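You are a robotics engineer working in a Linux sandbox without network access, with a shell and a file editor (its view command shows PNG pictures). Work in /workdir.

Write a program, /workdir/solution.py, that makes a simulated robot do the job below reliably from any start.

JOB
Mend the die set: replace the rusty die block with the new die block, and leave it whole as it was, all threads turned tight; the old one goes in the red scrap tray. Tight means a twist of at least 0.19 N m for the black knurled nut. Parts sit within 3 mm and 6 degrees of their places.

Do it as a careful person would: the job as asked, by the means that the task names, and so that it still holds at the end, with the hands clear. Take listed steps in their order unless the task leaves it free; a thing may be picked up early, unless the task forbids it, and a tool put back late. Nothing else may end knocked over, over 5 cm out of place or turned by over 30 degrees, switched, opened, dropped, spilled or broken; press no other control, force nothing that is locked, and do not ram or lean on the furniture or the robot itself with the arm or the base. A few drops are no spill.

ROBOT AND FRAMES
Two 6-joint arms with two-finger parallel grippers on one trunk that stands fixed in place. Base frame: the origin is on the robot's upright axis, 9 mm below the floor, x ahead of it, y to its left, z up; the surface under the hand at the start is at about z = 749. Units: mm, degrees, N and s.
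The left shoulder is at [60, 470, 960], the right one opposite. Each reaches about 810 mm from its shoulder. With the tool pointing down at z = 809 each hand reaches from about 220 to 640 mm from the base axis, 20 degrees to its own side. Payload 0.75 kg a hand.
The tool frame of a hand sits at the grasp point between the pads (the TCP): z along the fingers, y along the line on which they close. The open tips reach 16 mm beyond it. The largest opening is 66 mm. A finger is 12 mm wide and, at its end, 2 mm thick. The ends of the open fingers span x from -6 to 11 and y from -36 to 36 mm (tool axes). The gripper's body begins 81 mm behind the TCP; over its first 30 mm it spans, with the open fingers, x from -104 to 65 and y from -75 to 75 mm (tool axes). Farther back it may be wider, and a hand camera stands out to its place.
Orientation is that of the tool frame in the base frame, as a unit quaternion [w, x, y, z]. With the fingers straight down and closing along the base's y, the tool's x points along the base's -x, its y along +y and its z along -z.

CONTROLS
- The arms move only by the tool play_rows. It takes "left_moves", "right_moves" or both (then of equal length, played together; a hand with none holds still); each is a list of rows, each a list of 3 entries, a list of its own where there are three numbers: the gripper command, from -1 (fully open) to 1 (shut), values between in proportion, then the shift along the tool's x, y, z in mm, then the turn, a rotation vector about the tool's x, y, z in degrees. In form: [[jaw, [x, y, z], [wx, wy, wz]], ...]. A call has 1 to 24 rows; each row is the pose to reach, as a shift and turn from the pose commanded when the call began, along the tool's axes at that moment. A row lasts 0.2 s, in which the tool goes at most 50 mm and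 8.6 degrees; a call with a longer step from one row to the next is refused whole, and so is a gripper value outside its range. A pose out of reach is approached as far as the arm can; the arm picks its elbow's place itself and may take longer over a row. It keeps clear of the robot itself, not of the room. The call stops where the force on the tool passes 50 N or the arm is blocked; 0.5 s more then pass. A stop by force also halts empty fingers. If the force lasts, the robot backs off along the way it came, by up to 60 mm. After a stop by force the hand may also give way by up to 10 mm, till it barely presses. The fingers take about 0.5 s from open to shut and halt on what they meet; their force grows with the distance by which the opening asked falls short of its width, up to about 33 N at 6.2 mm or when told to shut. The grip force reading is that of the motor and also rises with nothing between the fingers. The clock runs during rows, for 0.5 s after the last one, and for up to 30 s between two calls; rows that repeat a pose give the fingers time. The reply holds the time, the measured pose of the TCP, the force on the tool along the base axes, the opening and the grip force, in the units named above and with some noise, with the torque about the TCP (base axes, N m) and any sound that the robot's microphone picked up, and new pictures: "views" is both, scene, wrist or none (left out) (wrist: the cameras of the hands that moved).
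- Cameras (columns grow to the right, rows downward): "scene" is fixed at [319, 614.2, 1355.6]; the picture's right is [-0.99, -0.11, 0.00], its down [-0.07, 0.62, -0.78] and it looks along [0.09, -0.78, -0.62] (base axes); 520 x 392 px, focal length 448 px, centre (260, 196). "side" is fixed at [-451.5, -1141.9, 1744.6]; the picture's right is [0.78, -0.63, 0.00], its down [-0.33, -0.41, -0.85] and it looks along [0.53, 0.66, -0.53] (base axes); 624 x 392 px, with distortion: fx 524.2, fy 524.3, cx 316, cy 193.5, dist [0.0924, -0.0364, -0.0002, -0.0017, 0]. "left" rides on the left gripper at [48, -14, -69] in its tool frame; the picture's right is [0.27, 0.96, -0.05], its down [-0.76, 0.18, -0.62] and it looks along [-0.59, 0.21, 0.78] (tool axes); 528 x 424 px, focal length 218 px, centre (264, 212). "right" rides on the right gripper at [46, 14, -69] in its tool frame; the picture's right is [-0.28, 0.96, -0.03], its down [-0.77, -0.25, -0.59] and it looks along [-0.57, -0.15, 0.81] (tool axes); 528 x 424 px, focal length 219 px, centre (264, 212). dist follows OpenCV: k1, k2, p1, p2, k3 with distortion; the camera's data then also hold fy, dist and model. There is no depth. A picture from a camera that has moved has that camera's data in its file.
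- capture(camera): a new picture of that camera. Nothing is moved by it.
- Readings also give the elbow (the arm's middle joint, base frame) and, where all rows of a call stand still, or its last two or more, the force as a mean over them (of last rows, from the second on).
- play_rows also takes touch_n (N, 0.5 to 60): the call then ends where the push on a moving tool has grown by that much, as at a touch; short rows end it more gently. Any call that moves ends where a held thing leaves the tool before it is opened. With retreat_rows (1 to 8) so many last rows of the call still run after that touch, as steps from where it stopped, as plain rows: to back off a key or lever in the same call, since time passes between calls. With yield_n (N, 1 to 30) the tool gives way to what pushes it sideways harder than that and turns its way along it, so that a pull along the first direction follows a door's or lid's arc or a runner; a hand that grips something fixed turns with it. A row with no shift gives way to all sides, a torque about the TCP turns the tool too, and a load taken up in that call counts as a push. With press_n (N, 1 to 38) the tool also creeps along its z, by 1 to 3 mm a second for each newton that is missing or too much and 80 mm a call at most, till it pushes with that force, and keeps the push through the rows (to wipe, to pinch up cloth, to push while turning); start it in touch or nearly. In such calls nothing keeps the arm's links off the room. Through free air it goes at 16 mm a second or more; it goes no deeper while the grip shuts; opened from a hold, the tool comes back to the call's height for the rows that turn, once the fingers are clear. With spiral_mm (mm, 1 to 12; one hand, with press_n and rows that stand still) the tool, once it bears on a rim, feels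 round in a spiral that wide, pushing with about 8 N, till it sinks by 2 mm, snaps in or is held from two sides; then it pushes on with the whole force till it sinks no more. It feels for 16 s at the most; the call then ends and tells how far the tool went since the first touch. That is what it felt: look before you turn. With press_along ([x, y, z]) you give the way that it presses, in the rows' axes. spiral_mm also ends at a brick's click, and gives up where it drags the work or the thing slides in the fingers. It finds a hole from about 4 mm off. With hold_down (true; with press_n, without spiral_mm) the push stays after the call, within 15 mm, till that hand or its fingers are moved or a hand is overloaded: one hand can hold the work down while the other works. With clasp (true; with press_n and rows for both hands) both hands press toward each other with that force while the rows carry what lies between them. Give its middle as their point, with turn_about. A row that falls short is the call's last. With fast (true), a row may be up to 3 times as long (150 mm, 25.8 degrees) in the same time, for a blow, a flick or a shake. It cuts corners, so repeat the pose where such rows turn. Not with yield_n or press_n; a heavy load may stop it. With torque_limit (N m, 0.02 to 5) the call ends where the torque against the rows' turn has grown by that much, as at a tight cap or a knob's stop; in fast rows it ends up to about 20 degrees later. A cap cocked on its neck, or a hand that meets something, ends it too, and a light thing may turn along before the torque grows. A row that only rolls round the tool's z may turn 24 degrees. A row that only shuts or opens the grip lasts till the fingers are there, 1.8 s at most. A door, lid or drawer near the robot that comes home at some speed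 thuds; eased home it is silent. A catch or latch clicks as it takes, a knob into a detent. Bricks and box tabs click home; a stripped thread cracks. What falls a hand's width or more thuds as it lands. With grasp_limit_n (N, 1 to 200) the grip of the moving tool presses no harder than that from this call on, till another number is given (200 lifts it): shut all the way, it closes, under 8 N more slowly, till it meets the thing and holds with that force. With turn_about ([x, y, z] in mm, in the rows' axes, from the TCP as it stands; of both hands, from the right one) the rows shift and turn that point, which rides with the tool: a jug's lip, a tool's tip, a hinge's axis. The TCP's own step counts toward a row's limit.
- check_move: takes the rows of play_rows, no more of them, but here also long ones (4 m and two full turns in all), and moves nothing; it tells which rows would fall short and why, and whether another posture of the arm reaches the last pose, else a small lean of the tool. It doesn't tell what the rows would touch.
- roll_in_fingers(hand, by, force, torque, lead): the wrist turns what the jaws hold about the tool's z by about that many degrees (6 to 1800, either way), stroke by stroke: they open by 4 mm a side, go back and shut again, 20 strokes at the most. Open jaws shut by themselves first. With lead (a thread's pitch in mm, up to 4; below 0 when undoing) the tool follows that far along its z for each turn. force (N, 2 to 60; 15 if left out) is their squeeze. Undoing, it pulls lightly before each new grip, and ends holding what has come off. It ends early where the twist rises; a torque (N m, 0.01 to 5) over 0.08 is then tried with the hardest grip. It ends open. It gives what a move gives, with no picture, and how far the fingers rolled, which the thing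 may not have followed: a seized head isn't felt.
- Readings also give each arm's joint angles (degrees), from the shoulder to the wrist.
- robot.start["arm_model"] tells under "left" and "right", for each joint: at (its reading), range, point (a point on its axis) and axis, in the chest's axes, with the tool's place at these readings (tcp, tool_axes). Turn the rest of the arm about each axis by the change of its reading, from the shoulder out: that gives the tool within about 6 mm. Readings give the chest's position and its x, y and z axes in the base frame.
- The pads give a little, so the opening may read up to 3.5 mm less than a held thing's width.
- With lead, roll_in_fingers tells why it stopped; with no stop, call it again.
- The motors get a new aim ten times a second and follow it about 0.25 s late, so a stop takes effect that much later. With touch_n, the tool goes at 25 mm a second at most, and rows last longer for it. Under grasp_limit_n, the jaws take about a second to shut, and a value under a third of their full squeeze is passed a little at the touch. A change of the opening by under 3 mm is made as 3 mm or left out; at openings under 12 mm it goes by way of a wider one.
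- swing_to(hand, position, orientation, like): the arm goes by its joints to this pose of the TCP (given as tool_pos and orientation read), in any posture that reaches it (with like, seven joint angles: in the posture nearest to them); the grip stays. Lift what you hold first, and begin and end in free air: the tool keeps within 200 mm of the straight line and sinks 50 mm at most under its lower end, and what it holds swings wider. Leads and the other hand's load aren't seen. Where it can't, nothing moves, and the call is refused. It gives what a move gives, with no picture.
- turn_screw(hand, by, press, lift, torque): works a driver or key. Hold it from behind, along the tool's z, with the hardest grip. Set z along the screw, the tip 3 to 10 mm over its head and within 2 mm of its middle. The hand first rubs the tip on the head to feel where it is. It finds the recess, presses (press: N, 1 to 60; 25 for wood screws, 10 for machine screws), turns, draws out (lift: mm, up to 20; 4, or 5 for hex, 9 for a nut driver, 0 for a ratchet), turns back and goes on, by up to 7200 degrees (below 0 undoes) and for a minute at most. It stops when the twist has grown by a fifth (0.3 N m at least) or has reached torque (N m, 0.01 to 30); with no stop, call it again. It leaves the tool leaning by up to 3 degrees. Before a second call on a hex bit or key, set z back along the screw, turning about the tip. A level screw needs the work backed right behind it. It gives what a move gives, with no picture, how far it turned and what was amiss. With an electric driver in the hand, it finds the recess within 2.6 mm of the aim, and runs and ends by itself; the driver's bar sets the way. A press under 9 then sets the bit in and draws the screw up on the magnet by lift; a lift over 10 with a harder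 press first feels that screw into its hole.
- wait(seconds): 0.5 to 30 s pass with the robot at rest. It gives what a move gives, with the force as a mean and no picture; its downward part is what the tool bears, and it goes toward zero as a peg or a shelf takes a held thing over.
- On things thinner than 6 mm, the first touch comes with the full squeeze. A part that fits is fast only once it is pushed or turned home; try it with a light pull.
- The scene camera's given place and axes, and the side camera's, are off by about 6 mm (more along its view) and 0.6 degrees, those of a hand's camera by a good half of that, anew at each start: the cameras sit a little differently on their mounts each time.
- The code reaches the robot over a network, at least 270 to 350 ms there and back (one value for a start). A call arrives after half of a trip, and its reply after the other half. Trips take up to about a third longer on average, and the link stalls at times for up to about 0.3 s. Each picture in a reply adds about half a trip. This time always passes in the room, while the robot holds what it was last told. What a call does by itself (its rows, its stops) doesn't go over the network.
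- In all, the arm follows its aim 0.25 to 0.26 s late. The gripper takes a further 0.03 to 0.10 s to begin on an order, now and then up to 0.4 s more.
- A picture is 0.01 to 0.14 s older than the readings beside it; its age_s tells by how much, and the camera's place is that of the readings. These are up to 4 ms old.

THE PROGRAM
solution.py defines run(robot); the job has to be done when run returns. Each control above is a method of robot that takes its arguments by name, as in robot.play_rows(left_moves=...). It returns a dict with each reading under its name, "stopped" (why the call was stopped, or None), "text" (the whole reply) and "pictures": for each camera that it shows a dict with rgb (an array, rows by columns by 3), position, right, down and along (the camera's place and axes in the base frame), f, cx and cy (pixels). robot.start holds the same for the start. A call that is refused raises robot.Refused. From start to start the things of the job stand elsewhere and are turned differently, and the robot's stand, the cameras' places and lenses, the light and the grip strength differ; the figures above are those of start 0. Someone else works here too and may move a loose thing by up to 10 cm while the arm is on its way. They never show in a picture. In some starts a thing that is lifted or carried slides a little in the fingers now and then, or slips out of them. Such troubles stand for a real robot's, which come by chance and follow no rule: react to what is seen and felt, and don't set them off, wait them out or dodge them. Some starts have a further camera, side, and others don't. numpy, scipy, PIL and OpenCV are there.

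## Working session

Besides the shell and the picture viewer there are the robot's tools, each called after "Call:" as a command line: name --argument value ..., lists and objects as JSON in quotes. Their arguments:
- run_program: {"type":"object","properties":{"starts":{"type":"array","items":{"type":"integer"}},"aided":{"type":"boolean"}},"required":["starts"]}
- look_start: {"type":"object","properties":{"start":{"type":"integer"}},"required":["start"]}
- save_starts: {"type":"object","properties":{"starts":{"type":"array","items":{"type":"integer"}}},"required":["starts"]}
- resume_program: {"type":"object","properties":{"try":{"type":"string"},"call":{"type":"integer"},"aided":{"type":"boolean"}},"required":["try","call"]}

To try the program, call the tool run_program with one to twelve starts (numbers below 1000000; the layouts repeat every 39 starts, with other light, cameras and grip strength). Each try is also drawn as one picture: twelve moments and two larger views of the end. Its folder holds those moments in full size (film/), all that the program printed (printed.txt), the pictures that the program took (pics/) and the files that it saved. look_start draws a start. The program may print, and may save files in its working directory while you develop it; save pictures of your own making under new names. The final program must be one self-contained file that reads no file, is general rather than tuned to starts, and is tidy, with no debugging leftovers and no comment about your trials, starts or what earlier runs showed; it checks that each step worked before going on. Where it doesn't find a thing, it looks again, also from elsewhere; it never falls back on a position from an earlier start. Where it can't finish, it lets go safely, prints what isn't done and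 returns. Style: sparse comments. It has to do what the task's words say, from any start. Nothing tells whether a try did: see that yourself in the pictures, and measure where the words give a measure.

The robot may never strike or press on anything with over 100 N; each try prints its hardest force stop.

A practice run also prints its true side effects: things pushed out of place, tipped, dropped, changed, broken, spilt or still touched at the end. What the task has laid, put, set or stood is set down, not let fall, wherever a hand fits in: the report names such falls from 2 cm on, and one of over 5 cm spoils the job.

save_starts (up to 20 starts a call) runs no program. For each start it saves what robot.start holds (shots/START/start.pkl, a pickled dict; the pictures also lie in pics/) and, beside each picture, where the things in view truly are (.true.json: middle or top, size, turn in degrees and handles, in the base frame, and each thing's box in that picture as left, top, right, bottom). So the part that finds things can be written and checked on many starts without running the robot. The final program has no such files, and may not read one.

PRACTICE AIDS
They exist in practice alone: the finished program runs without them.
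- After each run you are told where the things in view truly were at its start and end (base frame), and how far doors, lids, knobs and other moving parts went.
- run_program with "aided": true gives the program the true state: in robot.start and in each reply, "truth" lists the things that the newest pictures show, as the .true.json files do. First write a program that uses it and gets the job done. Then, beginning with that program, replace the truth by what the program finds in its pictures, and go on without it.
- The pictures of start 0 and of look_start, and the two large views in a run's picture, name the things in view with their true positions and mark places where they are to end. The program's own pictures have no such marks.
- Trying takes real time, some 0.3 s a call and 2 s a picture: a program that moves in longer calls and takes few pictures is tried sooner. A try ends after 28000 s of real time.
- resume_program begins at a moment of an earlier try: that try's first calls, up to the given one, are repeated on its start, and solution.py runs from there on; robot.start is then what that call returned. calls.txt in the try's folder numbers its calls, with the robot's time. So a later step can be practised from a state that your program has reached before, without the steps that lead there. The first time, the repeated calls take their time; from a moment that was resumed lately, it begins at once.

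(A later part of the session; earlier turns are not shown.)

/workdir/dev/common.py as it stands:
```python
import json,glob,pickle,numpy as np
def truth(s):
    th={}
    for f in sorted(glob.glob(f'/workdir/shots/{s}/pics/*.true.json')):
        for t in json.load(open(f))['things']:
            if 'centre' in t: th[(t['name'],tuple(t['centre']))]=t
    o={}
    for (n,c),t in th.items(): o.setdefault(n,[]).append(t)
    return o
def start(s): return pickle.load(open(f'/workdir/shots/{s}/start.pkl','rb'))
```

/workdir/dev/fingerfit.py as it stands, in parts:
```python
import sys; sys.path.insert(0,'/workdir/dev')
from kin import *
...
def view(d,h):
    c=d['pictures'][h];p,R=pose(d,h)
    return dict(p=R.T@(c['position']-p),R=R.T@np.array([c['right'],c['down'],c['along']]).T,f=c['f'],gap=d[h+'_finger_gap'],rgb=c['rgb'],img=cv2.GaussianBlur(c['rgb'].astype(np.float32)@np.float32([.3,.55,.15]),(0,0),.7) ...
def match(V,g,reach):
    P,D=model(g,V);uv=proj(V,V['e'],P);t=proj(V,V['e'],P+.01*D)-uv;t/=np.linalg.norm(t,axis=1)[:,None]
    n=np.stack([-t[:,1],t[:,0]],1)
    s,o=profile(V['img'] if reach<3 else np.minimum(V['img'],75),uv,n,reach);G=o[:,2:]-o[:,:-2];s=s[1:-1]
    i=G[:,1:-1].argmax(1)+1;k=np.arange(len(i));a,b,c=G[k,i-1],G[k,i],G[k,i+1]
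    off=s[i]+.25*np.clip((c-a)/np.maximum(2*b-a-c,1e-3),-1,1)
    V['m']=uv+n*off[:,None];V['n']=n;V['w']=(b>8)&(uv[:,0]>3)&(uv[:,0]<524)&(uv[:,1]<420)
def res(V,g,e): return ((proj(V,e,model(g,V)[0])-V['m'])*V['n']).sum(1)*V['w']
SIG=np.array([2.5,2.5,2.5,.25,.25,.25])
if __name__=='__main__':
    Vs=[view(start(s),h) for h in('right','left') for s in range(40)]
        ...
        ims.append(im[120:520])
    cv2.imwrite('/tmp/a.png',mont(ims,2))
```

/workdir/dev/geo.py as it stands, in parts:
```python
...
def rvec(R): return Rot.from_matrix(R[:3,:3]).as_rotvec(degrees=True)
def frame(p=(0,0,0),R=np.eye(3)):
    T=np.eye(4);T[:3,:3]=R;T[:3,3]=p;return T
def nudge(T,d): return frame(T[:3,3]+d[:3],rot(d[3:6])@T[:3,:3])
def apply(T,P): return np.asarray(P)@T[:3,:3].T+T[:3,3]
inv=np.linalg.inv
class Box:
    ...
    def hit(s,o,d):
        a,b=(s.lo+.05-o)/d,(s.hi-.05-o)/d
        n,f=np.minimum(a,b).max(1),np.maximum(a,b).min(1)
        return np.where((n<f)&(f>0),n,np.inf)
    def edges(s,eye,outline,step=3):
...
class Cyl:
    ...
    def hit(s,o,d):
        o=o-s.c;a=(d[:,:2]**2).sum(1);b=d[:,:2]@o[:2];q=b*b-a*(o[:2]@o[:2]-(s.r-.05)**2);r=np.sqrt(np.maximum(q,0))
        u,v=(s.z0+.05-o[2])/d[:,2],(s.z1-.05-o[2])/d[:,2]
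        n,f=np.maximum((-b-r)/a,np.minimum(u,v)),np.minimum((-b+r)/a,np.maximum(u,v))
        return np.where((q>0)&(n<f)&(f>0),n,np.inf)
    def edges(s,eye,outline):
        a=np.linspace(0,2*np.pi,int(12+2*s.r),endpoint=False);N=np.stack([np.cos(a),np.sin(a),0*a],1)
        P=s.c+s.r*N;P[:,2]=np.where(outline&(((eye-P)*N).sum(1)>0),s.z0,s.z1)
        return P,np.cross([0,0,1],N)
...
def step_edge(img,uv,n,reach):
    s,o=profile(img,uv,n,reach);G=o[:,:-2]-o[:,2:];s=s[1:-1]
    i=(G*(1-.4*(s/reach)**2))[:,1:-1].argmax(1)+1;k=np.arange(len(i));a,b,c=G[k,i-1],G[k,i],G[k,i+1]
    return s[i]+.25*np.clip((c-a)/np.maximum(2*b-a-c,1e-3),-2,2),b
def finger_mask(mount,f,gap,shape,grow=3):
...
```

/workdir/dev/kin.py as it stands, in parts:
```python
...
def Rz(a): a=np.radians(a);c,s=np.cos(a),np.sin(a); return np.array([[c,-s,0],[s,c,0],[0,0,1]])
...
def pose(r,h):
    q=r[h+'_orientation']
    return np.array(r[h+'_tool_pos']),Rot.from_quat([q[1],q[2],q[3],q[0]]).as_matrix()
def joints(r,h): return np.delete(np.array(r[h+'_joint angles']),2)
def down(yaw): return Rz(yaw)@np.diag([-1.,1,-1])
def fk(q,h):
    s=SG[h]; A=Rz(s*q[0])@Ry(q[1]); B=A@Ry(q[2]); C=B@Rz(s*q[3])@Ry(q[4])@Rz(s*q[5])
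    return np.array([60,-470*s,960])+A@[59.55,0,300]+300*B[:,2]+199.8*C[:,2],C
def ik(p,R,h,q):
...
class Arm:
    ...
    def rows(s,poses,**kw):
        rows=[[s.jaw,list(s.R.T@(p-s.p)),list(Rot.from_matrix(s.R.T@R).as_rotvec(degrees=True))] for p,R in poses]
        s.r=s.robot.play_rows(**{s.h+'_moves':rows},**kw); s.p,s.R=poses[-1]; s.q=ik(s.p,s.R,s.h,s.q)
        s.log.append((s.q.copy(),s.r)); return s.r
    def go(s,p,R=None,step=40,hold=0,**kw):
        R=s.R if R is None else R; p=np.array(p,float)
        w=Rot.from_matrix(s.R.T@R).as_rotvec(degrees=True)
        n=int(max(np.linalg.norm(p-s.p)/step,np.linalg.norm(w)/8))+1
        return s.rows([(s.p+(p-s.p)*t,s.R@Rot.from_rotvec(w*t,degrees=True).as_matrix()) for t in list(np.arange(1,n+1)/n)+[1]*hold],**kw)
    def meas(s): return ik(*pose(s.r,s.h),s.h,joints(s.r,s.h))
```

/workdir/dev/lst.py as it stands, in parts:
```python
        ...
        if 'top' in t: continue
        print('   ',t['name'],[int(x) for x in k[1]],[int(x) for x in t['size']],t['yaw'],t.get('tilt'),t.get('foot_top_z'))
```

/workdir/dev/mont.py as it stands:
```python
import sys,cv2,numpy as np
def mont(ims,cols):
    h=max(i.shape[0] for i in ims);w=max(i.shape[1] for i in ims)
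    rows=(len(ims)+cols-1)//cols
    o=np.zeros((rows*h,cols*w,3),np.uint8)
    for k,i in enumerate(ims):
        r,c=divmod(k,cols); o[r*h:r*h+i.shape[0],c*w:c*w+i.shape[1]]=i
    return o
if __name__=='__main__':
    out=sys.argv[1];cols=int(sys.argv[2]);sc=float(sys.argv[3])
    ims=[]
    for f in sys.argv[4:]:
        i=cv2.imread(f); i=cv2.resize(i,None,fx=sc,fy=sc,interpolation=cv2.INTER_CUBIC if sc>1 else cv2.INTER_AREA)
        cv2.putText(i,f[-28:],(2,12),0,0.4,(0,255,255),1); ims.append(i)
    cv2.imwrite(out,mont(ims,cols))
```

```bash
cd /workdir; cat > dev/freefit.py <<'E'
import sys; sys.path.insert(0,'/workdir/dev')
from kin import *
from geo import *
from mont import mont
import fingerfit as FF
from scipy.optimize import least_squares
np.set_printoptions(precision=2,suppress=True,linewidth=200)
FG=np.array([9.777,0.087,0.201,0.435,-0.374,0.105,0.574,-0.252,0.2,0.45,-0.36,0.1,-0.417,-0.416])
def fingers(r,h):
    V=FF.view(r,h)
    for reach in(20,10,5,2.5,2):
        FF.match(V,FG,reach);sc=max(.3,reach/10)
        for it in range(4):
            rr=FF.res(V,FG,V['e']);w=1/(1+(rr/sc/(4 if it<2 else 1.5))**2)/sc**2/3
            Je=np.array([(FF.res(V,FG,V['e']+1e-3*v)-rr)/1e-3 for v in np.eye(6)]).T
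            V['e']=V['e']-np.linalg.solve(Je.T*w@Je+np.diag(FF.SIG**-2.),Je.T*w@rr+V['e']/FF.SIG**2)
    return V
LAB=[86,13,-24]
def parts():
    return [(Box(284,72,0,10),True,[0,-1,0]),(Box(LAB[0],LAB[1],10,10.2,y=LAB[2]),False,[.5,.5,0]),(Box(244,22,41.8,50.8),False,[-.7,0,1]),(Cyl(26,50.8,65.8,54),None,0),(Cyl(26,50.8,65.8,-54),None,0),(Box(236,22,10,25),None,0)]
def pr(T,f,P):
    Q=apply(T,P);return Q[:,:2]/np.maximum(Q[:,2:],1)*f+[263.5,211.5]
def fit(r,h,W,k,mount):
    c=r['pictures'][h];H=frame(*pose(r,h));f=c['f']
    img=cv2.GaussianBlur(c['rgb'].astype(np.float32),(0,0),.7);fm=finger_mask(mount,f,r[h+'_finger_gap'],img.shape)
    e=np.zeros(6);PS=parts();sig=np.array([6,6,6,4,4,4.])
    rel=lambda e:inv(nudge(H,e)@mount)@W@np.diag([k,k,k,1])
    for reach in(24,16,8,4,2,2):
        T=rel(e);eye=inv(T)[:3,3];M=[]
        for j,(s,ol,w) in enumerate(PS):
            if ol is None: continue
            P,D=s.edges(eye,ol);uv=pr(T,f,P);t=pr(T,f,P+.01*D)-uv;t/=np.linalg.norm(t,axis=1)[:,None];n=np.stack([-t[:,1],t[:,0]],1)
            ok=(uv>3).all(1)&(uv<[524,420]).all(1)
            for sh in(-2.5,2.5):
                d=np.c_[(uv+sh*n-[263.5,211.5])/f,np.ones(len(uv))]*apply(T,P)[:,2:]@inv(T)[:3,:3].T
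                for o,_,_ in PS:
                    if o is not s: ok&=o.hit(eye,d)>.97
            ok[ok]=fm[uv[ok,1].astype(int),uv[ok,0].astype(int)]==0
            if not ok.any(): continue
            P,uv,n=P[ok],uv[ok],n[ok];off,b=step_edge(img@np.float32(w),uv,n,reach);ok=b>5
            M.append(np.c_[P,uv+off[:,None]*n,n,0*off+j][ok])
        M=np.vstack(M);res=lambda e:((pr(rel(e),f,M[:,:3])-M[:,3:5])*M[:,5:7]).sum(1);sc=max(.4,reach/8)
        for it in range(5):
            rr=res(e);w=1/(1+(rr/sc/(4 if it<2 else 1.5))**2)/sc**2/3
            J=np.array([(res(e+1e-3*v)-rr)/1e-3 for v in np.eye(6)]).T;A=J.T*w@J+np.diag(sig**-2)
            e=e-np.linalg.solve(A,J.T*w@rr+e/sig**2)
    im=c['rgb'][...,::-1].copy()
    for u,q in zip(pr(rel(e),f,M[:,:3]),rr): im[int(round(u[1])),int(round(u[0]))]=(0,255,255) if abs(q)<.7 else (0,0,255)
    cv2.drawContours(im,cv2.findContours(fm,0,1)[0],-1,(255,0,255))
    return e,np.sqrt(np.diag(inv(A))),np.mean(abs(rr)<.7),M,im
if __name__=='__main__':
  for run in sys.argv[1:]:
    L=pickle.load(open(f'runs/{run}/log.pkl','rb'));h='right'
    T={t['name']:t for t in L[0]['truth']};so=T['die set sole'];k=so['size'][0]/284
    W=frame([*so['centre'][:2],so['foot_top_z'][0]],Rz(so['yaw']))
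    Vs=[fingers(r,h) for r in L];E=np.array([V['e'] for V in Vs])
    for j in range(4): print('gap',Vs[1+j]['gap'],np.median(E[1+j::4],0),E[1+j::4].std(0))
    e=np.median([V['e'] for V in Vs if V['gap']>60],0)
    m0=frame(np.mean([V['p'] for V in Vs],0),Rot.from_matrix([V['R'] for V in Vs]).mean().as_matrix());mount=nudge(m0,e)
    out=[];ims=[]
    for r in L:
        e,sd,q,M,im=fit(r,h,W,k,mount);ims.append(im)
        if run==sys.argv[1]: print(e,sd.max().round(2),round(q,2),len(M),joints(r,h))
        out.append(dict(e=e,sd=sd,q=q,M=M,H=frame(*pose(r,h)),j=joints(r,h),f=r['pictures'][h]['f'],c=frame(r['pictures'][h]['position'],np.array([r['pictures'][h][a] for a in('right','down','along')]).T)))
    pickle.dump((out,m0,mount,W,k),open(f'runs/{run}/fit.pkl','wb'))
  cv2.imwrite('/tmp/a.png',mont(ims[1:7],3))
E
time python3 dev/freefit.py 005_start0 005_start20 005_start13
```

```text
gap 65.9 [-3.17  1.78  1.01 -0.26 -0.08  0.04] [0.24 0.23 0.18 0.08 0.08 0.06]
gap 65.9 [-3.15  1.64  0.94 -0.27 -0.11  0.04] [0.1  0.27 0.22 0.05 0.07 0.09]
gap 43.0 [-4.67 -0.4   6.71  0.03 -0.06 -0.71] [0.8  1.28 3.04 0.18 0.09 0.44]
gap 26.0 [-3.84  1.52  2.33  0.06 -0.03 -0.05] [0.48 0.46 1.75 0.14 0.12 0.16]
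[1.53 3.74 3.44 1.85 1.25 2.25] 2.08 0.97 330 [49.8  4.7 81.8  0.  94.4 49.8]
[-0.18  0.74  1.29  1.19 -0.05  1.85] 0.34 0.77 342 [ 42.8  40.1  67.3   5.7  63.7 149.8]
[-0.31 -0.83  2.01  2.07  1.    2.18] 0.5 0.8 302 [ 47.   36.2  69.   -7.8  68.2 109. ]
[-1.21 -0.47  1.31  1.94 -0.69  2.1 ] 0.32 0.79 375 [38.2 36.4 67.   2.9 68.9 46.6]
[-1.59  2.52 -0.74  1.42  0.6   1.95] 0.33 0.94 170 [40.7 31.7 76.4 -9.2 74.   2.9]
[-2.53  1.18  3.19  2.37 -0.87  1.91] 1.42 0.87 261 [ 30.6  40.3  58.2  15.7  85.5 -61.9]
[-2.89  2.34  1.3   2.15  0.35  2.44] 0.42 0.93 335 [  38.8   64.3   16.5    0.9  113.3 -101.4]
[ 5.15 10.54 -2.34 -0.96  3.02  3.83] 1.12 0.72 211 [  34.    30.2   74.5    7.1   75.5 -158.5]
[-3.07  3.89  2.9   0.57 -0.3   2.17] 0.59 0.94 198 [ 35.1  31.1  72.5  -7.2  68.6 -78.3]
[-1.4   1.81  3.99  3.31 -0.87  2.89] 0.62 0.9 369 [ 41.7  60.5  16.   -1.5 111.4 -10.3]
[-2.08 -0.53 -0.25  2.55  0.31  2.49] 0.42 0.82 371 [40.2 46.2 44.8 -4.1 99.8 62.9]
[-0.16  1.47  0.96  0.82 -0.1   1.76] 0.33 0.81 314 [ 39.3  38.9  69.    3.   62.2 136.5]
[1.3  0.31 4.77 2.02 0.5  1.81] 0.72 0.88 297 [42.6 26.4 77.1  6.9 70.7 89.5]
[-0.01  1.66 -0.92  2.33 -0.28  1.75] 0.55 0.92 252 [30.4 27.4 76.7  7.8 80.3 27.1]
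[-1.48  1.69 -0.15  2.91 -0.68  1.9 ] 0.37 0.95 417 [ 31.7  30.8  71.4  10.4  84.3 -21.3]
[-2.05  2.89 -1.21  1.93  0.56  2.15] 0.53 0.98 285 [ 40.7  28.5  72.1  -0.9  82.1 -60.4]
[-1.76  1.73  2.66  2.27  0.14  2.01] 0.63 0.85 216 [  39.3   27.6   72.4   10.8   83.4 -113.9]
[-3.39  1.85  1.91  1.61  0.2   2.45] 1.0 0.94 256 [  35.7   44.2   44.6   -3.1   99.8 -165.9]
[-3.57  1.35  0.21  1.7   0.29  2.03] 0.21 0.84 378 [ 47.3  32.2  80.7  -6.3  65.2 -76.8]
[-3.28  0.36 -1.35  2.11  0.36  2.27] 0.64 0.84 141 [ 38.7  36.   67.2 -13.6  76.  -10.2]
[-1.68 -0.09 -0.52  2.5  -0.18  2.14] 0.32 0.81 415 [34.4 33.9 68.2 -0.7 83.7 57.7]
[-1.47  1.3  -1.69  1.53  0.33  2.35] 0.88 0.97 275 [ 34.5  41.4  47.9   5.4  94.7 133. ]
[-0.06 -0.64  1.63  1.8  -1.09  1.69] 0.27 0.81 390 [36.6 28.3 87.6  9.5 53.3 80.3]
[-0.92  1.48  0.2   1.8   0.04  2.03] 0.32 0.83 290 [38.4 35.4 69.1 -0.4 74.  27.8]
[-0.81  1.3   0.2   1.84 -0.12  2.03] 0.34 0.84 285 [38.4 35.4 69.2 -0.2 73.8 27.4]
[-0.83  1.55  0.06  1.5   0.03  1.96] 0.25 0.88 303 [38.7 37.8 68.1 -0.4 74.1 27.8]
[-1.04  1.93  0.13  1.55 -0.04  2.04] 0.31 0.87 317 [38.2 35.5 69.1 -0.3 73.8 27.4]
[-0.54  1.5   0.35  1.68  0.12  2.02] 0.33 0.85 296 [38.8 35.4 68.8 -0.4 74.4 28.1]
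[-0.62  1.4   0.5   1.92  0.02  1.92] 0.29 0.83 271 [38.6 37.3 68.8 -0.4 74.1 27.8]
[-0.8   1.77 -0.17  1.52 -0.01  1.93] 0.3 0.9 318 [38.6 35.1 69.8 -0.4 73.6 27.8]
[-0.77  1.6  -0.13  1.65 -0.02  2.03] 0.25 0.88 298 [38.4 38.  67.6 -0.3 74.5 27.7]
gap 66.1 [-0.3  -0.75  1.43 -0.35  0.19  0.23] [0.17 0.23 0.22 0.06 0.05 0.05]
gap 66.1 [-0.17 -0.78  1.33 -0.38  0.19  0.29] [0.11 0.15 0.13 0.04 0.05 0.08]
gap 43.0 [-0.7  -0.96  1.53 -0.33  0.23  0.22] [0.99 0.79 2.9  0.27 0.11 0.38]
gap 25.9 [-0.95 -1.18  2.4  -0.3   0.12  0.14] [1.55 0.68 3.66 0.31 0.15 0.25]
gap 65.9 [ 2.98  1.26 -1.24 -0.11  0.15 -0.01] [0.08 0.18 0.18 0.04 0.02 0.03]
gap 65.9 [ 3.14  1.21 -1.31 -0.13  0.14 -0.04] [0.21 0.09 0.1  0.07 0.06 0.05]
gap 42.9 [ 2.73  1.29 -1.06 -0.03  0.18  0.01] [1.   1.03 2.86 0.22 0.09 0.47]
gap 26.0 [ 0.28 -0.1   6.15  0.47 -0.06 -0.57] [3.3  1.55 7.72 0.32 0.12 0.37]
real	0m8.439s
user	0m8.429s
sys	0m0.196s
```

View /tmp/a.png

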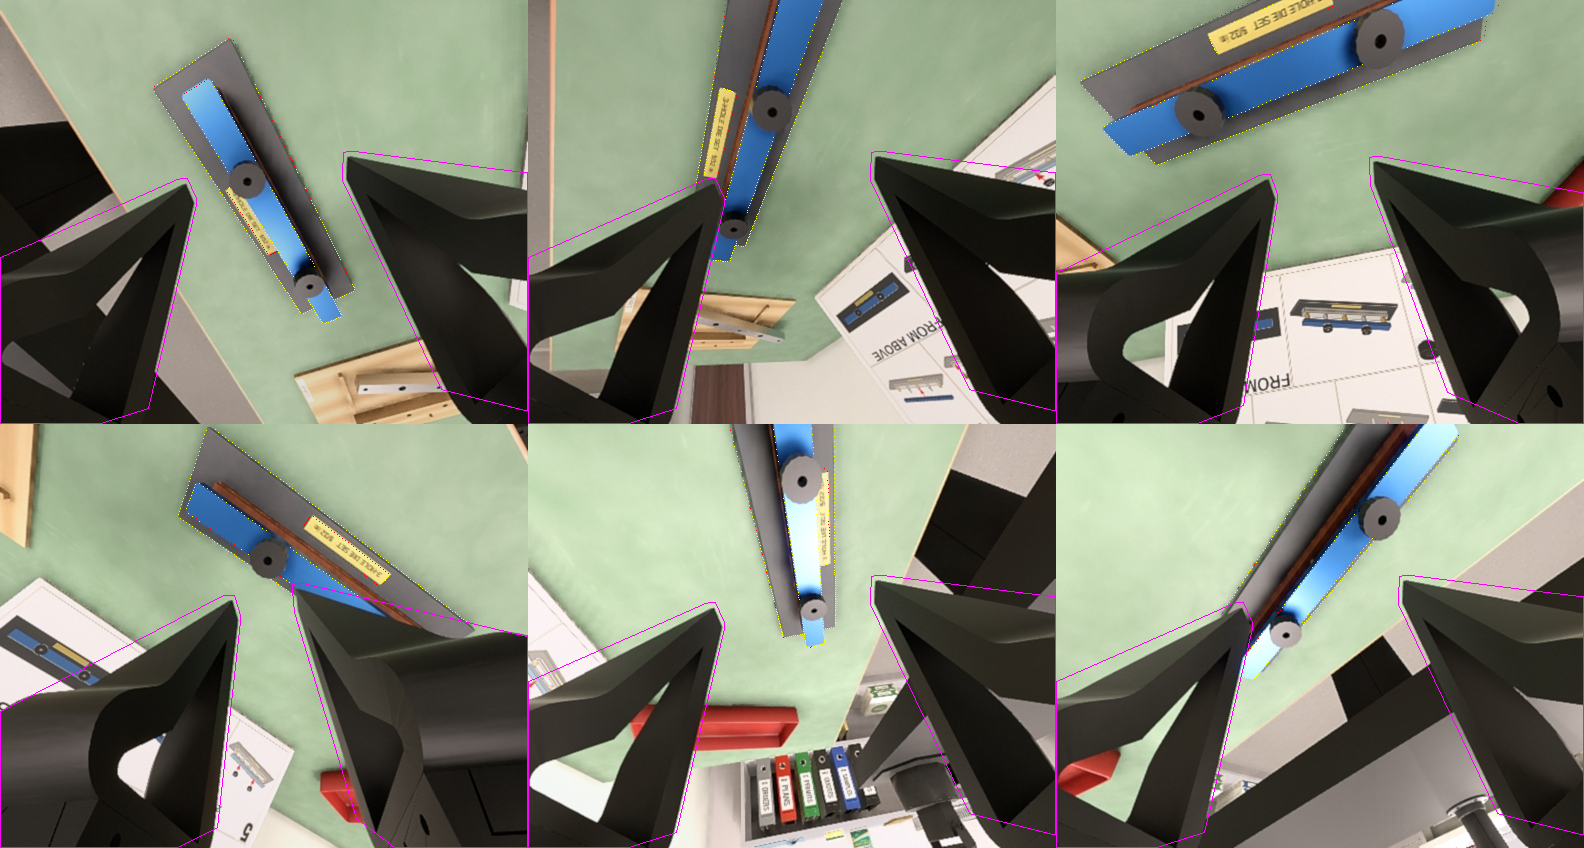

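```bash
cd /workdir; cat > dev/bundle.py <<'E'
import sys; sys.path.insert(0,'/workdir/dev')
from freefit import *
def chain(q,E):
    T=nudge(frame([60,-470,960]),E[0])@frame(R=Rz(q[0]))
    T=T@nudge(np.eye(4),E[1])@frame(R=Ry(q[1]))@frame([59.55,0,300])
    T=T@nudge(np.eye(4),E[2])@frame(R=Ry(q[2]))@frame([0,0,300])
    T=T@nudge(np.eye(4),E[3])@frame(R=Rz(q[3]))
    T=T@nudge(np.eye(4),E[4])@frame(R=Ry(q[4]))@frame([0,0,199.8])
    return T@nudge(np.eye(4),E[5])@frame(R=Rz(q[5]))
for run in sys.argv[1:]:
    out,m0,mount,W,k=pickle.load(open(f'runs/{run}/fit.pkl','rb'))
    out=[o for o in out if o['sd'].max()<.8 and o['q']>.74]
    # geometry
    def geom(M,g):
        P=M[:,:3].copy();j=M[:,7]
        P[j==1,0]*=1+g[0]/86;P[j==1,1]=(P[j==1,1]+24)*(1+g[1]/13)-24+g[2];P[j==1,2]+=g[3]
        P[j==0,0]*=1+g[4]/284;P[j==0,1]*=1+g[5]/72;P[j==2,1]*=1+g[6]/22;P[j==2,2]+=g[7]
        return P
    g=np.zeros(8)
    for it in range(6):
        H=0;b=0
        for o in out:
            M=o['M'];res=lambda e,g:((pr(inv(nudge(o['H'],e)@mount)@W,o['f'],k*geom(M,g))-M[:,3:5])*M[:,5:7]).sum(1)
            r=res(o['e'],g);w=1/(1+(r/.5)**2)/.3**2/3
            Je=np.array([(res(o['e']+1e-3*v,g)-r)/1e-3 for v in np.eye(6)]).T;Jg=np.array([(res(o['e'],g+1e-3*v)-r)/1e-3 for v in np.eye(8)]).T
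            A=Je.T*w@Je;X=Jg.T*w@Je;be=Je.T*w@r
            H=H+Jg.T*w@Jg-X@inv(A)@X.T;b=b+Jg.T*w@r-X@inv(A)@be;o['A']=A;o['X']=X;o['be']=be;o['r']=np.median(abs(r))
        d=-inv(H)@b;g+=d
        for o in out:o['e']=o['e']-inv(o['A'])@(o['be']+o['X'].T@d)
    print(run,len(out),'geom',g,np.mean([o['r'] for o in out]))
    for o in out:
        o['T']=nudge(o['H'],o['e']);Hr=o['c']@inv(m0);o['jq']=ik(Hr[:3,3],Hr[:3,:3],'right',o['j']);o['L']=np.linalg.cholesky(inv(inv(o['A'])+np.diag([.3,.3,.3,.1,.1,.1])**2)).T
    def errs(x,mode):
        R=[]
        for o in out:
            q=o['jq'];E=np.zeros((6,6));dq=x[12:18].copy()
            if mode>=1:
                rr=np.hypot(*(o['H'][:2,3]-[60,-470]));dq[1]+=x[18]*(rr-500)/500;dq[4]+=x[19]*np.sin(np.radians(q[1]+q[2]+q[4]))
            if mode>=2: E=x[20:56].reshape(6,6)
            T=nudge(W,x[:6])@inv(W)@chain(q+dq,E)@nudge(np.eye(4),x[6:12])
            R.append(np.r_[o['T'][:3,3]-T[:3,3],rvec(o['T']@inv(T))])
        return np.array(R)
    sig=np.r_[[.4,.4,.4,.02,.02,.4],[2,2,2,.5,.5,.5],[3]*6,2,2,[3,3,3,2,2,2]*6]
    for mode,n in[(0,18),(1,20),(2,56)]:
        s=least_squares(lambda x:np.r_[np.concatenate([o['L']@e for o,e in zip(out,errs(x,mode))]),x/sig[:n]],np.zeros(n),loss='soft_l1',max_nfev=12)
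        print(mode,round(s.cost),'rms',errs(s.x,mode).std(0),'W',s.x[:6],'tool',s.x[6:12],'dq',s.x[12:20])
    print(s.x[20:].reshape(6,6))
E
time python3 dev/bundle.py 005_start0 005_start20 005_start13
```

```text
005_start0 26 geom [-1.41 -0.41 -0.8   0.41 -0.75 -0.    0.55  0.07] 0.13088176277900052
0 99 rms [0.63 0.43 1.08 0.22 0.32 0.07] W [-0.95 -0.77 -0.37  0.02 -0.12 -0.24] tool [-1.1  -0.11  0.91 -0.05 -0.05 -1.24] dq [-0.37 -0.78  0.96  1.67 -1.32 -1.9 ]
1 99 rms [0.62 0.42 1.09 0.22 0.32 0.08] W [-0.91 -0.74 -0.38  0.01 -0.11 -0.23] tool [-1.11 -0.12  0.83 -0.05 -0.05 -1.23] dq [-0.37 -0.81  1.02  1.66 -1.36 -1.9   0.08 -0.14]
2 86 rms [0.47 0.47 1.04 0.23 0.3  0.04] W [-0.15 -0.11 -0.05  0.11 -0.   -0.21] tool [-1.25  0.08  0.01  0.01 -0.12 -0.95] dq [-0.03 -0.17  0.25  0.45 -0.27 -1.06 -0.23 -0.09]
[[-0.21 -0.15 -0.07  0.21  0.08 -0.03]
 [-0.21 -0.01 -0.07 -0.1  -0.17 -0.03]
 [-0.14 -0.01 -0.3   0.14  0.25 -0.2 ]
 [ 0.09 -0.01 -0.15  0.24 -0.2   0.45]
 [-0.05  0.   -0.15 -0.16 -0.27  0.45]
 [ 0.06  0.    0.01 -0.16 -0.49 -1.05]]
005_start20 22 geom [-1.34 -0.42 -0.82 -0.2  -1.29 -0.58  0.55 -0.39] 0.13213100968604718
0 157 rms [0.83 1.81 2.91 0.18 0.18 0.11] W [-0.04  0.34 -0.07  0.01 -0.14 -0.49] tool [-0.71 -0.12  0.03  0.05 -0.09  0.76] dq [ 1.31  0.64 -0.69 -3.03 -0.48  0.82]
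1 160 rms [0.84 1.8  2.89 0.18 0.17 0.11] W [-0.04  0.33 -0.07  0.01 -0.15 -0.47] tool [-0.68 -0.12  0.04  0.05 -0.08  0.76] dq [ 1.3   0.65 -0.72 -3.   -0.46  0.82 -0.17  0.16]
2 146 rms [0.78 1.76 2.81 0.14 0.19 0.09] W [-0.06  0.08 -0.06  0.01  0.21 -0.38] tool [-0.8  -0.28  0.02 -0.08 -0.11  0.51] dq [ 0.49  0.18 -0.17 -1.02 -0.24  0.58 -0.08  0.08]
[[-0.07  0.11 -0.07 -0.05  0.03  0.49]
 [ 0.06  0.07 -0.07 -0.53  0.18  0.49]
 [ 0.07  0.07  0.02  0.18 -0.17 -0.02]
 [ 0.03  0.07  0.01  0.02 -0.33 -1.02]
 [-0.03  0.03  0.01  0.08 -0.24 -1.02]
 [-0.11  0.03  0.02  0.05  0.14  0.58]]
005_start13 24 geom [-1.65 -0.57 -0.87  0.22 -1.04 -0.48  0.5  -0.21] 0.12570773973240693
0 153 rms [0.4  1.38 2.91 0.42 0.24 0.14] W [-0.03  0.25 -0.02  0.05 -0.02 -0.61] tool [-0.76  0.14  0.04  0.01 -0.18  0.23] dq [ 1.21  0.33 -0.46 -2.67 -0.32  0.28]
1 152 rms [0.39 1.39 2.91 0.42 0.24 0.14] W [-0.02  0.25 -0.02  0.06 -0.01 -0.59] tool [-0.79  0.14  0.01  0.02 -0.19  0.25] dq [ 1.21  0.32 -0.43 -2.67 -0.35  0.29  0.09 -0.18]
2 129 rms [0.24 1.45 2.64 0.38 0.15 0.13] W [-0.02  0.04  0.   -0.   -0.   -0.53] tool [-0.93  0.   -0.32 -0.   -0.18  0.02] dq [ 0.98  1.16  0.25 -1.48 -0.22  0.5   0.86 -0.54]
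[[-0.59  1.97  0.09  1.74 -0.46  0.51]
 [ 2.14 -1.72  0.05 -0.39  0.6   0.51]
 [ 0.04 -1.74 -0.62  0.2   0.13 -0.63]
 [ 0.26 -1.74 -0.7   0.3  -0.6  -0.76]
 [-1.41  0.83 -0.7  -0.23 -0.11 -0.77]
 [-0.06  0.81 -0.62 -0.14 -0.01  0.27]]
real	0m13.956s
user	0m17.276s
sys	0m0.036s
```

```bash
cd /workdir
cat > /tmp/r.py <<'E'
import sys; sys.path.insert(0,'/workdir/dev')
from kin import *
np.set_printoptions(precision=2,suppress=True,linewidth=200)
for run in('005_start0','005_start20','005_start13'):
    L=pickle.load(open(f'runs/{run}/mot.pkl','rb'))
    C=np.array([q for q,r in L]);M=np.array([ik(*pose(r,'right'),'right',joints(r,'right')) for q,r in L]);d=np.diff(C,axis=0);E=(M-C)[1:];hold=np.array([len(r['text']) for q,r in L])
    hold=np.array([('picture' in r['text'] or 'taken' in r['text']) for q,r in L])[1:]
    print(run,hold.sum())
    for j in range(6):
        up=d[:,j]>3;dn=d[:,j]<-3
        print(j,'up',E[up,j].mean().round(2),E[up,j].std().round(2),'dn',E[dn,j].mean().round(2),E[dn,j].std().round(2), E[up,j] if j==1 else '',E[dn,j] if j==1 else '')
E
python3 /tmp/r.py
```

```text
005_start0 0
0 up -1.8 1.33 dn -1.46 1.62  
1 up -0.82 1.51 dn 0.64 1.29 [-0.32 -0.41  0.91 -0.38 -0.67  3.22 -1.28 -0.05 -0.22  0.    0.03 -1.6  -1.95 -1.64 -4.33 -0.61 -1.52 -2.91 -1.83] [ 1.67  2.37  1.61 -1.4   0.88  0.35 -0.64 -1.57 -0.35  1.97  1.28  0.86  3.23  0.28 -0.01  0.82  2.44 -0.99  0.21 -0.3 ]
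2 up 1.8 2.85 dn 1.47 2.92  
3 up -0.64 1.13 dn -0.29 0.96  
4 up -1.97 2.17 dn -1.86 1.86  
5 up -9.6 5.52 dn -8.35 6.88  
005_start20 0
0 up -0.22 0.04 dn 0.21 0.1  
1 up -0.69 0.3 dn 1.7 0.22 [-0.78 -0.82 -0.49 -0.79 -0.57  0.22 -0.39 -0.78 -0.72 -0.5  -0.99 -0.9  -0.54 -0.69 -0.63 -1.03 -0.87 -1.16] [1.68 1.86 1.47 2.24 1.87 1.61 2.14 1.59 1.61 1.81 1.49 1.66 1.4  1.73 1.75 1.47 1.53 1.65]
2 up -0.53 0.21 dn 0.34 0.49  
3 up -0.44 0.13 dn -0.13 0.15  
4 up -0.06 0.35 dn 0.37 0.21  
5 up -0.21 0.25 dn 0.37 0.21  
005_start13 0
0 up -0.2 0.07 dn 0.12 0.08  
1 up -0.73 0.18 dn 1.62 0.15 [-0.65 -0.6  -0.68 -0.3  -0.67 -0.86 -0.44 -0.81 -0.68 -0.69 -0.94 -0.62 -0.88 -0.82 -0.94 -0.83 -1.  ] [1.71 1.98 1.55 1.83 1.79 1.65 1.61 1.62 1.44 1.58 1.58 1.68 1.46 1.38 1.68 1.75 1.41 1.48 1.6 ]
2 up -0.57 0.22 dn 0.6 0.29  
3 up -0.06 0.15 dn 0.1 0.18  
4 up -0.14 0.25 dn 0.37 0.2  
5 up -0.26 0.22 dn 0.28 0.23  
```

```bash
cd /workdir
cat > solution.py <<'E'
import sys; sys.path.insert(0,'/workdir/dev')
from kin import *
np.set_printoptions(precision=2,suppress=True,linewidth=200)
def run(robot):
    a=Arm(robot,'right')
    def show(t): print(t,a.r['time'],pose(a.r,'right')[0]-a.p,a.meas()-a.q,a.r['right_ft_force'])
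    a.go([420,-150,900],down(0));show('go')
    for i in range(5): a.go(a.p);show('zero')
    for i in range(3): a.go(a.p,hold=10);show('zero10')
    for i in range(6): a.go(a.p+[0,0,-.05]);show('.05')
    for i in range(6): a.go(a.p+[0,0,-1]);show('1')
    for i in range(6): a.go(a.p+[0,0,-2],step=.25);show('2slow')
    for i in range(4): a.go(a.p+[0,0,-2],touch_n=30);show('2touch')
    q=a.meas()+[0,-.5,0,0,0,0]
    a.rows([fk(q,'right')]);show('centre')
    for i in range(6): a.go(a.p+[0,0,.1*(-1)**i]);show('c')
E
```

```text
(no output)
```

Call:
run_program --starts '[13]' --aided true

```text
start 13: the program ran to its end; ended at 56 s after 38 calls; force stops 0; side effects: none; picture: runs/006_start13/film.png
truly, at the start (base frame, mm): die set sole middle [372.0, -103.0, 769.0], turned -81.0 degrees; new die block middle [505.0, -433.0, 760.0], turned -17.0 degrees; punch pin middle [388.0, -204.0, 767.0], turned -81.0 degrees; blue retainer middle [372.0, -103.0, 786.0], turned -81.0 degrees; black knurled nut middle [363.0, -52.0, 797.0], turned -81.0 degrees; black knurled nut middle [380.0, -154.0, 798.0], turned -37.0 degrees; rusty die block middle [372.0, -103.0, 759.0], turned -81.0 degrees; red scrap tray top [505.0, 260.0, 746.0], turned -107.0 degrees; die set leaflet middle [704.0, -121.0, 875.0], turned -89.0 degrees; red scrap tray middle [505.0, 260.0, 759.0], turned -107.0 degrees; spares board middle [454.0, -465.0, 752.0], turned -88.0 degrees
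truly, at the end (base frame, mm): die set sole middle [372.0, -103.0, 769.0], turned -81.0 degrees; new die block middle [505.0, -433.0, 760.0], turned -17.0 degrees; punch pin middle [388.0, -204.0, 767.0], turned -81.0 degrees; blue retainer middle [372.0, -103.0, 786.0], turned -81.0 degrees; black knurled nut middle [363.0, -52.0, 797.0], turned -81.0 degrees; black knurled nut middle [380.0, -154.0, 798.0], turned -37.0 degrees; rusty die block middle [372.0, -103.0, 759.0], turned -81.0 degrees; red scrap tray top [505.0, 260.0, 746.0], turned -107.0 degrees; die set leaflet middle [704.0, -121.0, 875.0], turned -89.0 degrees; spares board middle [454.0, -465.0, 752.0], turned -88.0 degrees; red scrap tray middle [505.0, 260.0, 759.0], turned -107.0 degrees
-0.22] [-12.1, -10.3, -1.5]
zero10 15.8 [-2.4 -2.1  3.6] [-0.06 -0.72  0.49  0.16  0.4  -0.22] [-12.0, -9.6, -1.1]
.05 16.9 [-2.4  -2.1   3.65] [-0.06 -0.73  0.49  0.16  0.41 -0.22] [-12.0, -10.1, -1.2]
.05 17.9 [-2.4 -2.1  3.7] [-0.06 -0.73  0.48  0.16  0.42 -0.22] [-12.8, -10.7, -0.5]
.05 19.0 [-2.3  -2.1   3.75] [-0.07 -0.72  0.46  0.16  0.43 -0.23] [-12.6, -10.1, -0.6]
.05 20.0 [-2.3 -2.1  3.8] [-0.07 -0.72  0.45  0.16  0.44 -0.23] [-12.1, -9.9, -0.6]
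.05 21.1 [-2.3  -2.1   3.85] [-0.07 -0.72  0.45  0.16  0.45 -0.23] [-10.7, -10.5, -0.7]
.05 22.1 [-2.3 -2.1  3.9] [-0.07 -0.73  0.44  0.16  0.46 -0.23] [-11.5, -10.3, -0.3]
1 23.1 [-2.3 -2.1  4.9] [-0.07 -0.79  0.35  0.16  0.61 -0.23] [-11.7, -10.3, -1.1]
1 24.2 [-1.9 -1.7  3.7] [-0.06 -0.5   0.1   0.15  0.73 -0.22] [-11.4, -10.9, -0.1]
1 25.2 [-1.5 -1.5  3.8] [-0.08 -0.53  0.14  0.16  0.57 -0.24] [-10.1, -9.3, 0.2]
1 26.3 [-1.1 -1.1  4.7] [-0.08 -0.59  0.06  0.17  0.55 -0.25] [-4.7, -4.0, 0.5]
1 27.3 [-1.  -0.8  5.2] [-0.06 -0.57 -0.08  0.17  0.66 -0.23] [-6.8, -6.4, 0.7]
1 28.4 [-0.2 -0.3  6.2] [-0.09 -0.68 -0.1   0.19  0.47 -0.26] [-2.9, -3.2, 2.6]
2slow 31.0 [0.4 0.5 6. ] [-0.03 -0.54 -0.29  0.11  0.44 -0.18] [-3.8, -1.8, 3.3]
2slow 33.6 [1.  0.8 6.7] [-0.05 -0.47 -0.56  0.11  0.63 -0.2 ] [-1.9, -1.6, 3.4]
2slow 36.3 [1.8 1.5 7.8] [-0.06 -0.56 -0.63  0.13  0.46 -0.22] [2.0, 2.0, 4.9]
2slow 38.9 [1.7 1.4 7.8] [-0.03 -0.54 -0.66  0.04  0.55 -0.15] [0.3, -0.1, 4.8]
2slow 41.6 [1.7 1.6 8.6] [-0.01 -0.58 -0.76  0.04  0.69 -0.14] [2.3, 1.0, 4.2]
2slow 44.2 [1.9 1.5 8.4] [-0.07 -0.61 -0.67  0.13  0.55 -0.23] [3.7, 2.2, 4.8]
2touch 45.2 [1.9 1.4 8.5] [-0.04 -0.58 -0.73  0.04  0.67 -0.17] [0.9, 1.2, 3.6]
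2touch 46.3 [2.2 2.  8.5] [-0.05 -0.53 -0.83  0.13  0.63 -0.09] [1.7, 2.4, 4.3]
2touch 47.4 [2.2 1.7 8.6] [-0.07 -0.58 -0.76  0.13  0.62 -0.12] [3.3, 2.8, 6.0]
2touch 48.4 [1.7 1.6 8.7] [-0.04 -0.67 -0.62  0.13  0.57 -0.09] [3.5, 2.9, 5.1]
centre 49.4 [-0.59 -0.44 -5.23] [ 0.04  0.61  0.02 -0.09 -0.05  0.08] [3.6, 2.4, -1.6]
c 50.5 [-0.59 -0.44 -5.33] [ 0.04  0.61  0.03 -0.09 -0.07  0.08] [1.9, 2.8, -1.7]
c 51.5 [-0.59 -0.44 -5.23] [ 0.04  0.61  0.02 -0.09 -0.05  0.08] [2.8, 1.8, -1.8]
c 52.6 [-0.59 -0.44 -5.33] [ 0.04  0.61  0.03 -0.09 -0.07  0.08] [2.3, 2.7, -1.8]
c 53.6 [-0.59 -0.44 -5.23] [ 0.04  0.61  0.02 -0.09 -0.05  0.08] [4.0, 2.9, -1.7]
c 54.7 [-0.59 -0.44 -5.33] [ 0.04  0.61  0.03 -0.09 -0.07  0.08] [2.7, 2.1, -2.0]
c 55.7 [-0.69 -0.54 -5.23] [ 0.04  0.58  0.06 -0.09 -0.07  0.08] [-1.0, -1.4, -3.5]
```

```bash
cd /workdir; head -14 runs/006_start13/printed.txt
```

```text
go 1.5 [-3.5 -2.9  4.5] [-0.04 -0.93  0.66  0.15  0.6  -0.2 ] [-13.3, -10.3, -1.1]
zero 2.5 [-2.4 -2.1  3.5] [-0.06 -0.72  0.5   0.16  0.38 -0.22] [-11.4, -10.1, -1.5]
zero 3.6 [-2.4 -2.1  3.5] [-0.06 -0.72  0.5   0.16  0.38 -0.22] [-12.6, -10.1, -0.2]
zero 4.6 [-2.4 -2.1  3.5] [-0.06 -0.72  0.5   0.16  0.38 -0.22] [-13.1, -9.9, -0.5]
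zero 5.7 [-2.4 -2.1  3.5] [-0.06 -0.72  0.5   0.16  0.38 -0.22] [-12.3, -9.6, 0.0]
zero 6.7 [-2.4 -2.1  3.5] [-0.06 -0.72  0.5   0.16  0.38 -0.22] [-11.9, -9.2, -0.3]
zero10 9.7 [-2.4 -2.1  3.6] [-0.06 -0.72  0.49  0.16  0.4  -0.22] [-11.6, -10.4, -1.7]
zero10 12.8 [-2.4 -2.1  3.6] [-0.06 -0.72  0.49  0.16  0.4  -0.22] [-12.1, -10.3, -1.5]
zero10 15.8 [-2.4 -2.1  3.6] [-0.06 -0.72  0.49  0.16  0.4  -0.22] [-12.0, -9.6, -1.1]
.05 16.9 [-2.4  -2.1   3.65] [-0.06 -0.73  0.49  0.16  0.41 -0.22] [-12.0, -10.1, -1.2]
.05 17.9 [-2.4 -2.1  3.7] [-0.06 -0.73  0.48  0.16  0.42 -0.22] [-12.8, -10.7, -0.5]
.05 19.0 [-2.3  -2.1   3.75] [-0.07 -0.72  0.46  0.16  0.43 -0.23] [-12.6, -10.1, -0.6]
.05 20.0 [-2.3 -2.1  3.8] [-0.07 -0.72  0.45  0.16  0.44 -0.23] [-12.1, -9.9, -0.6]
.05 21.1 [-2.3  -2.1   3.85] [-0.07 -0.72  0.45  0.16  0.45 -0.23] [-10.7, -10.5, -0.7]
```

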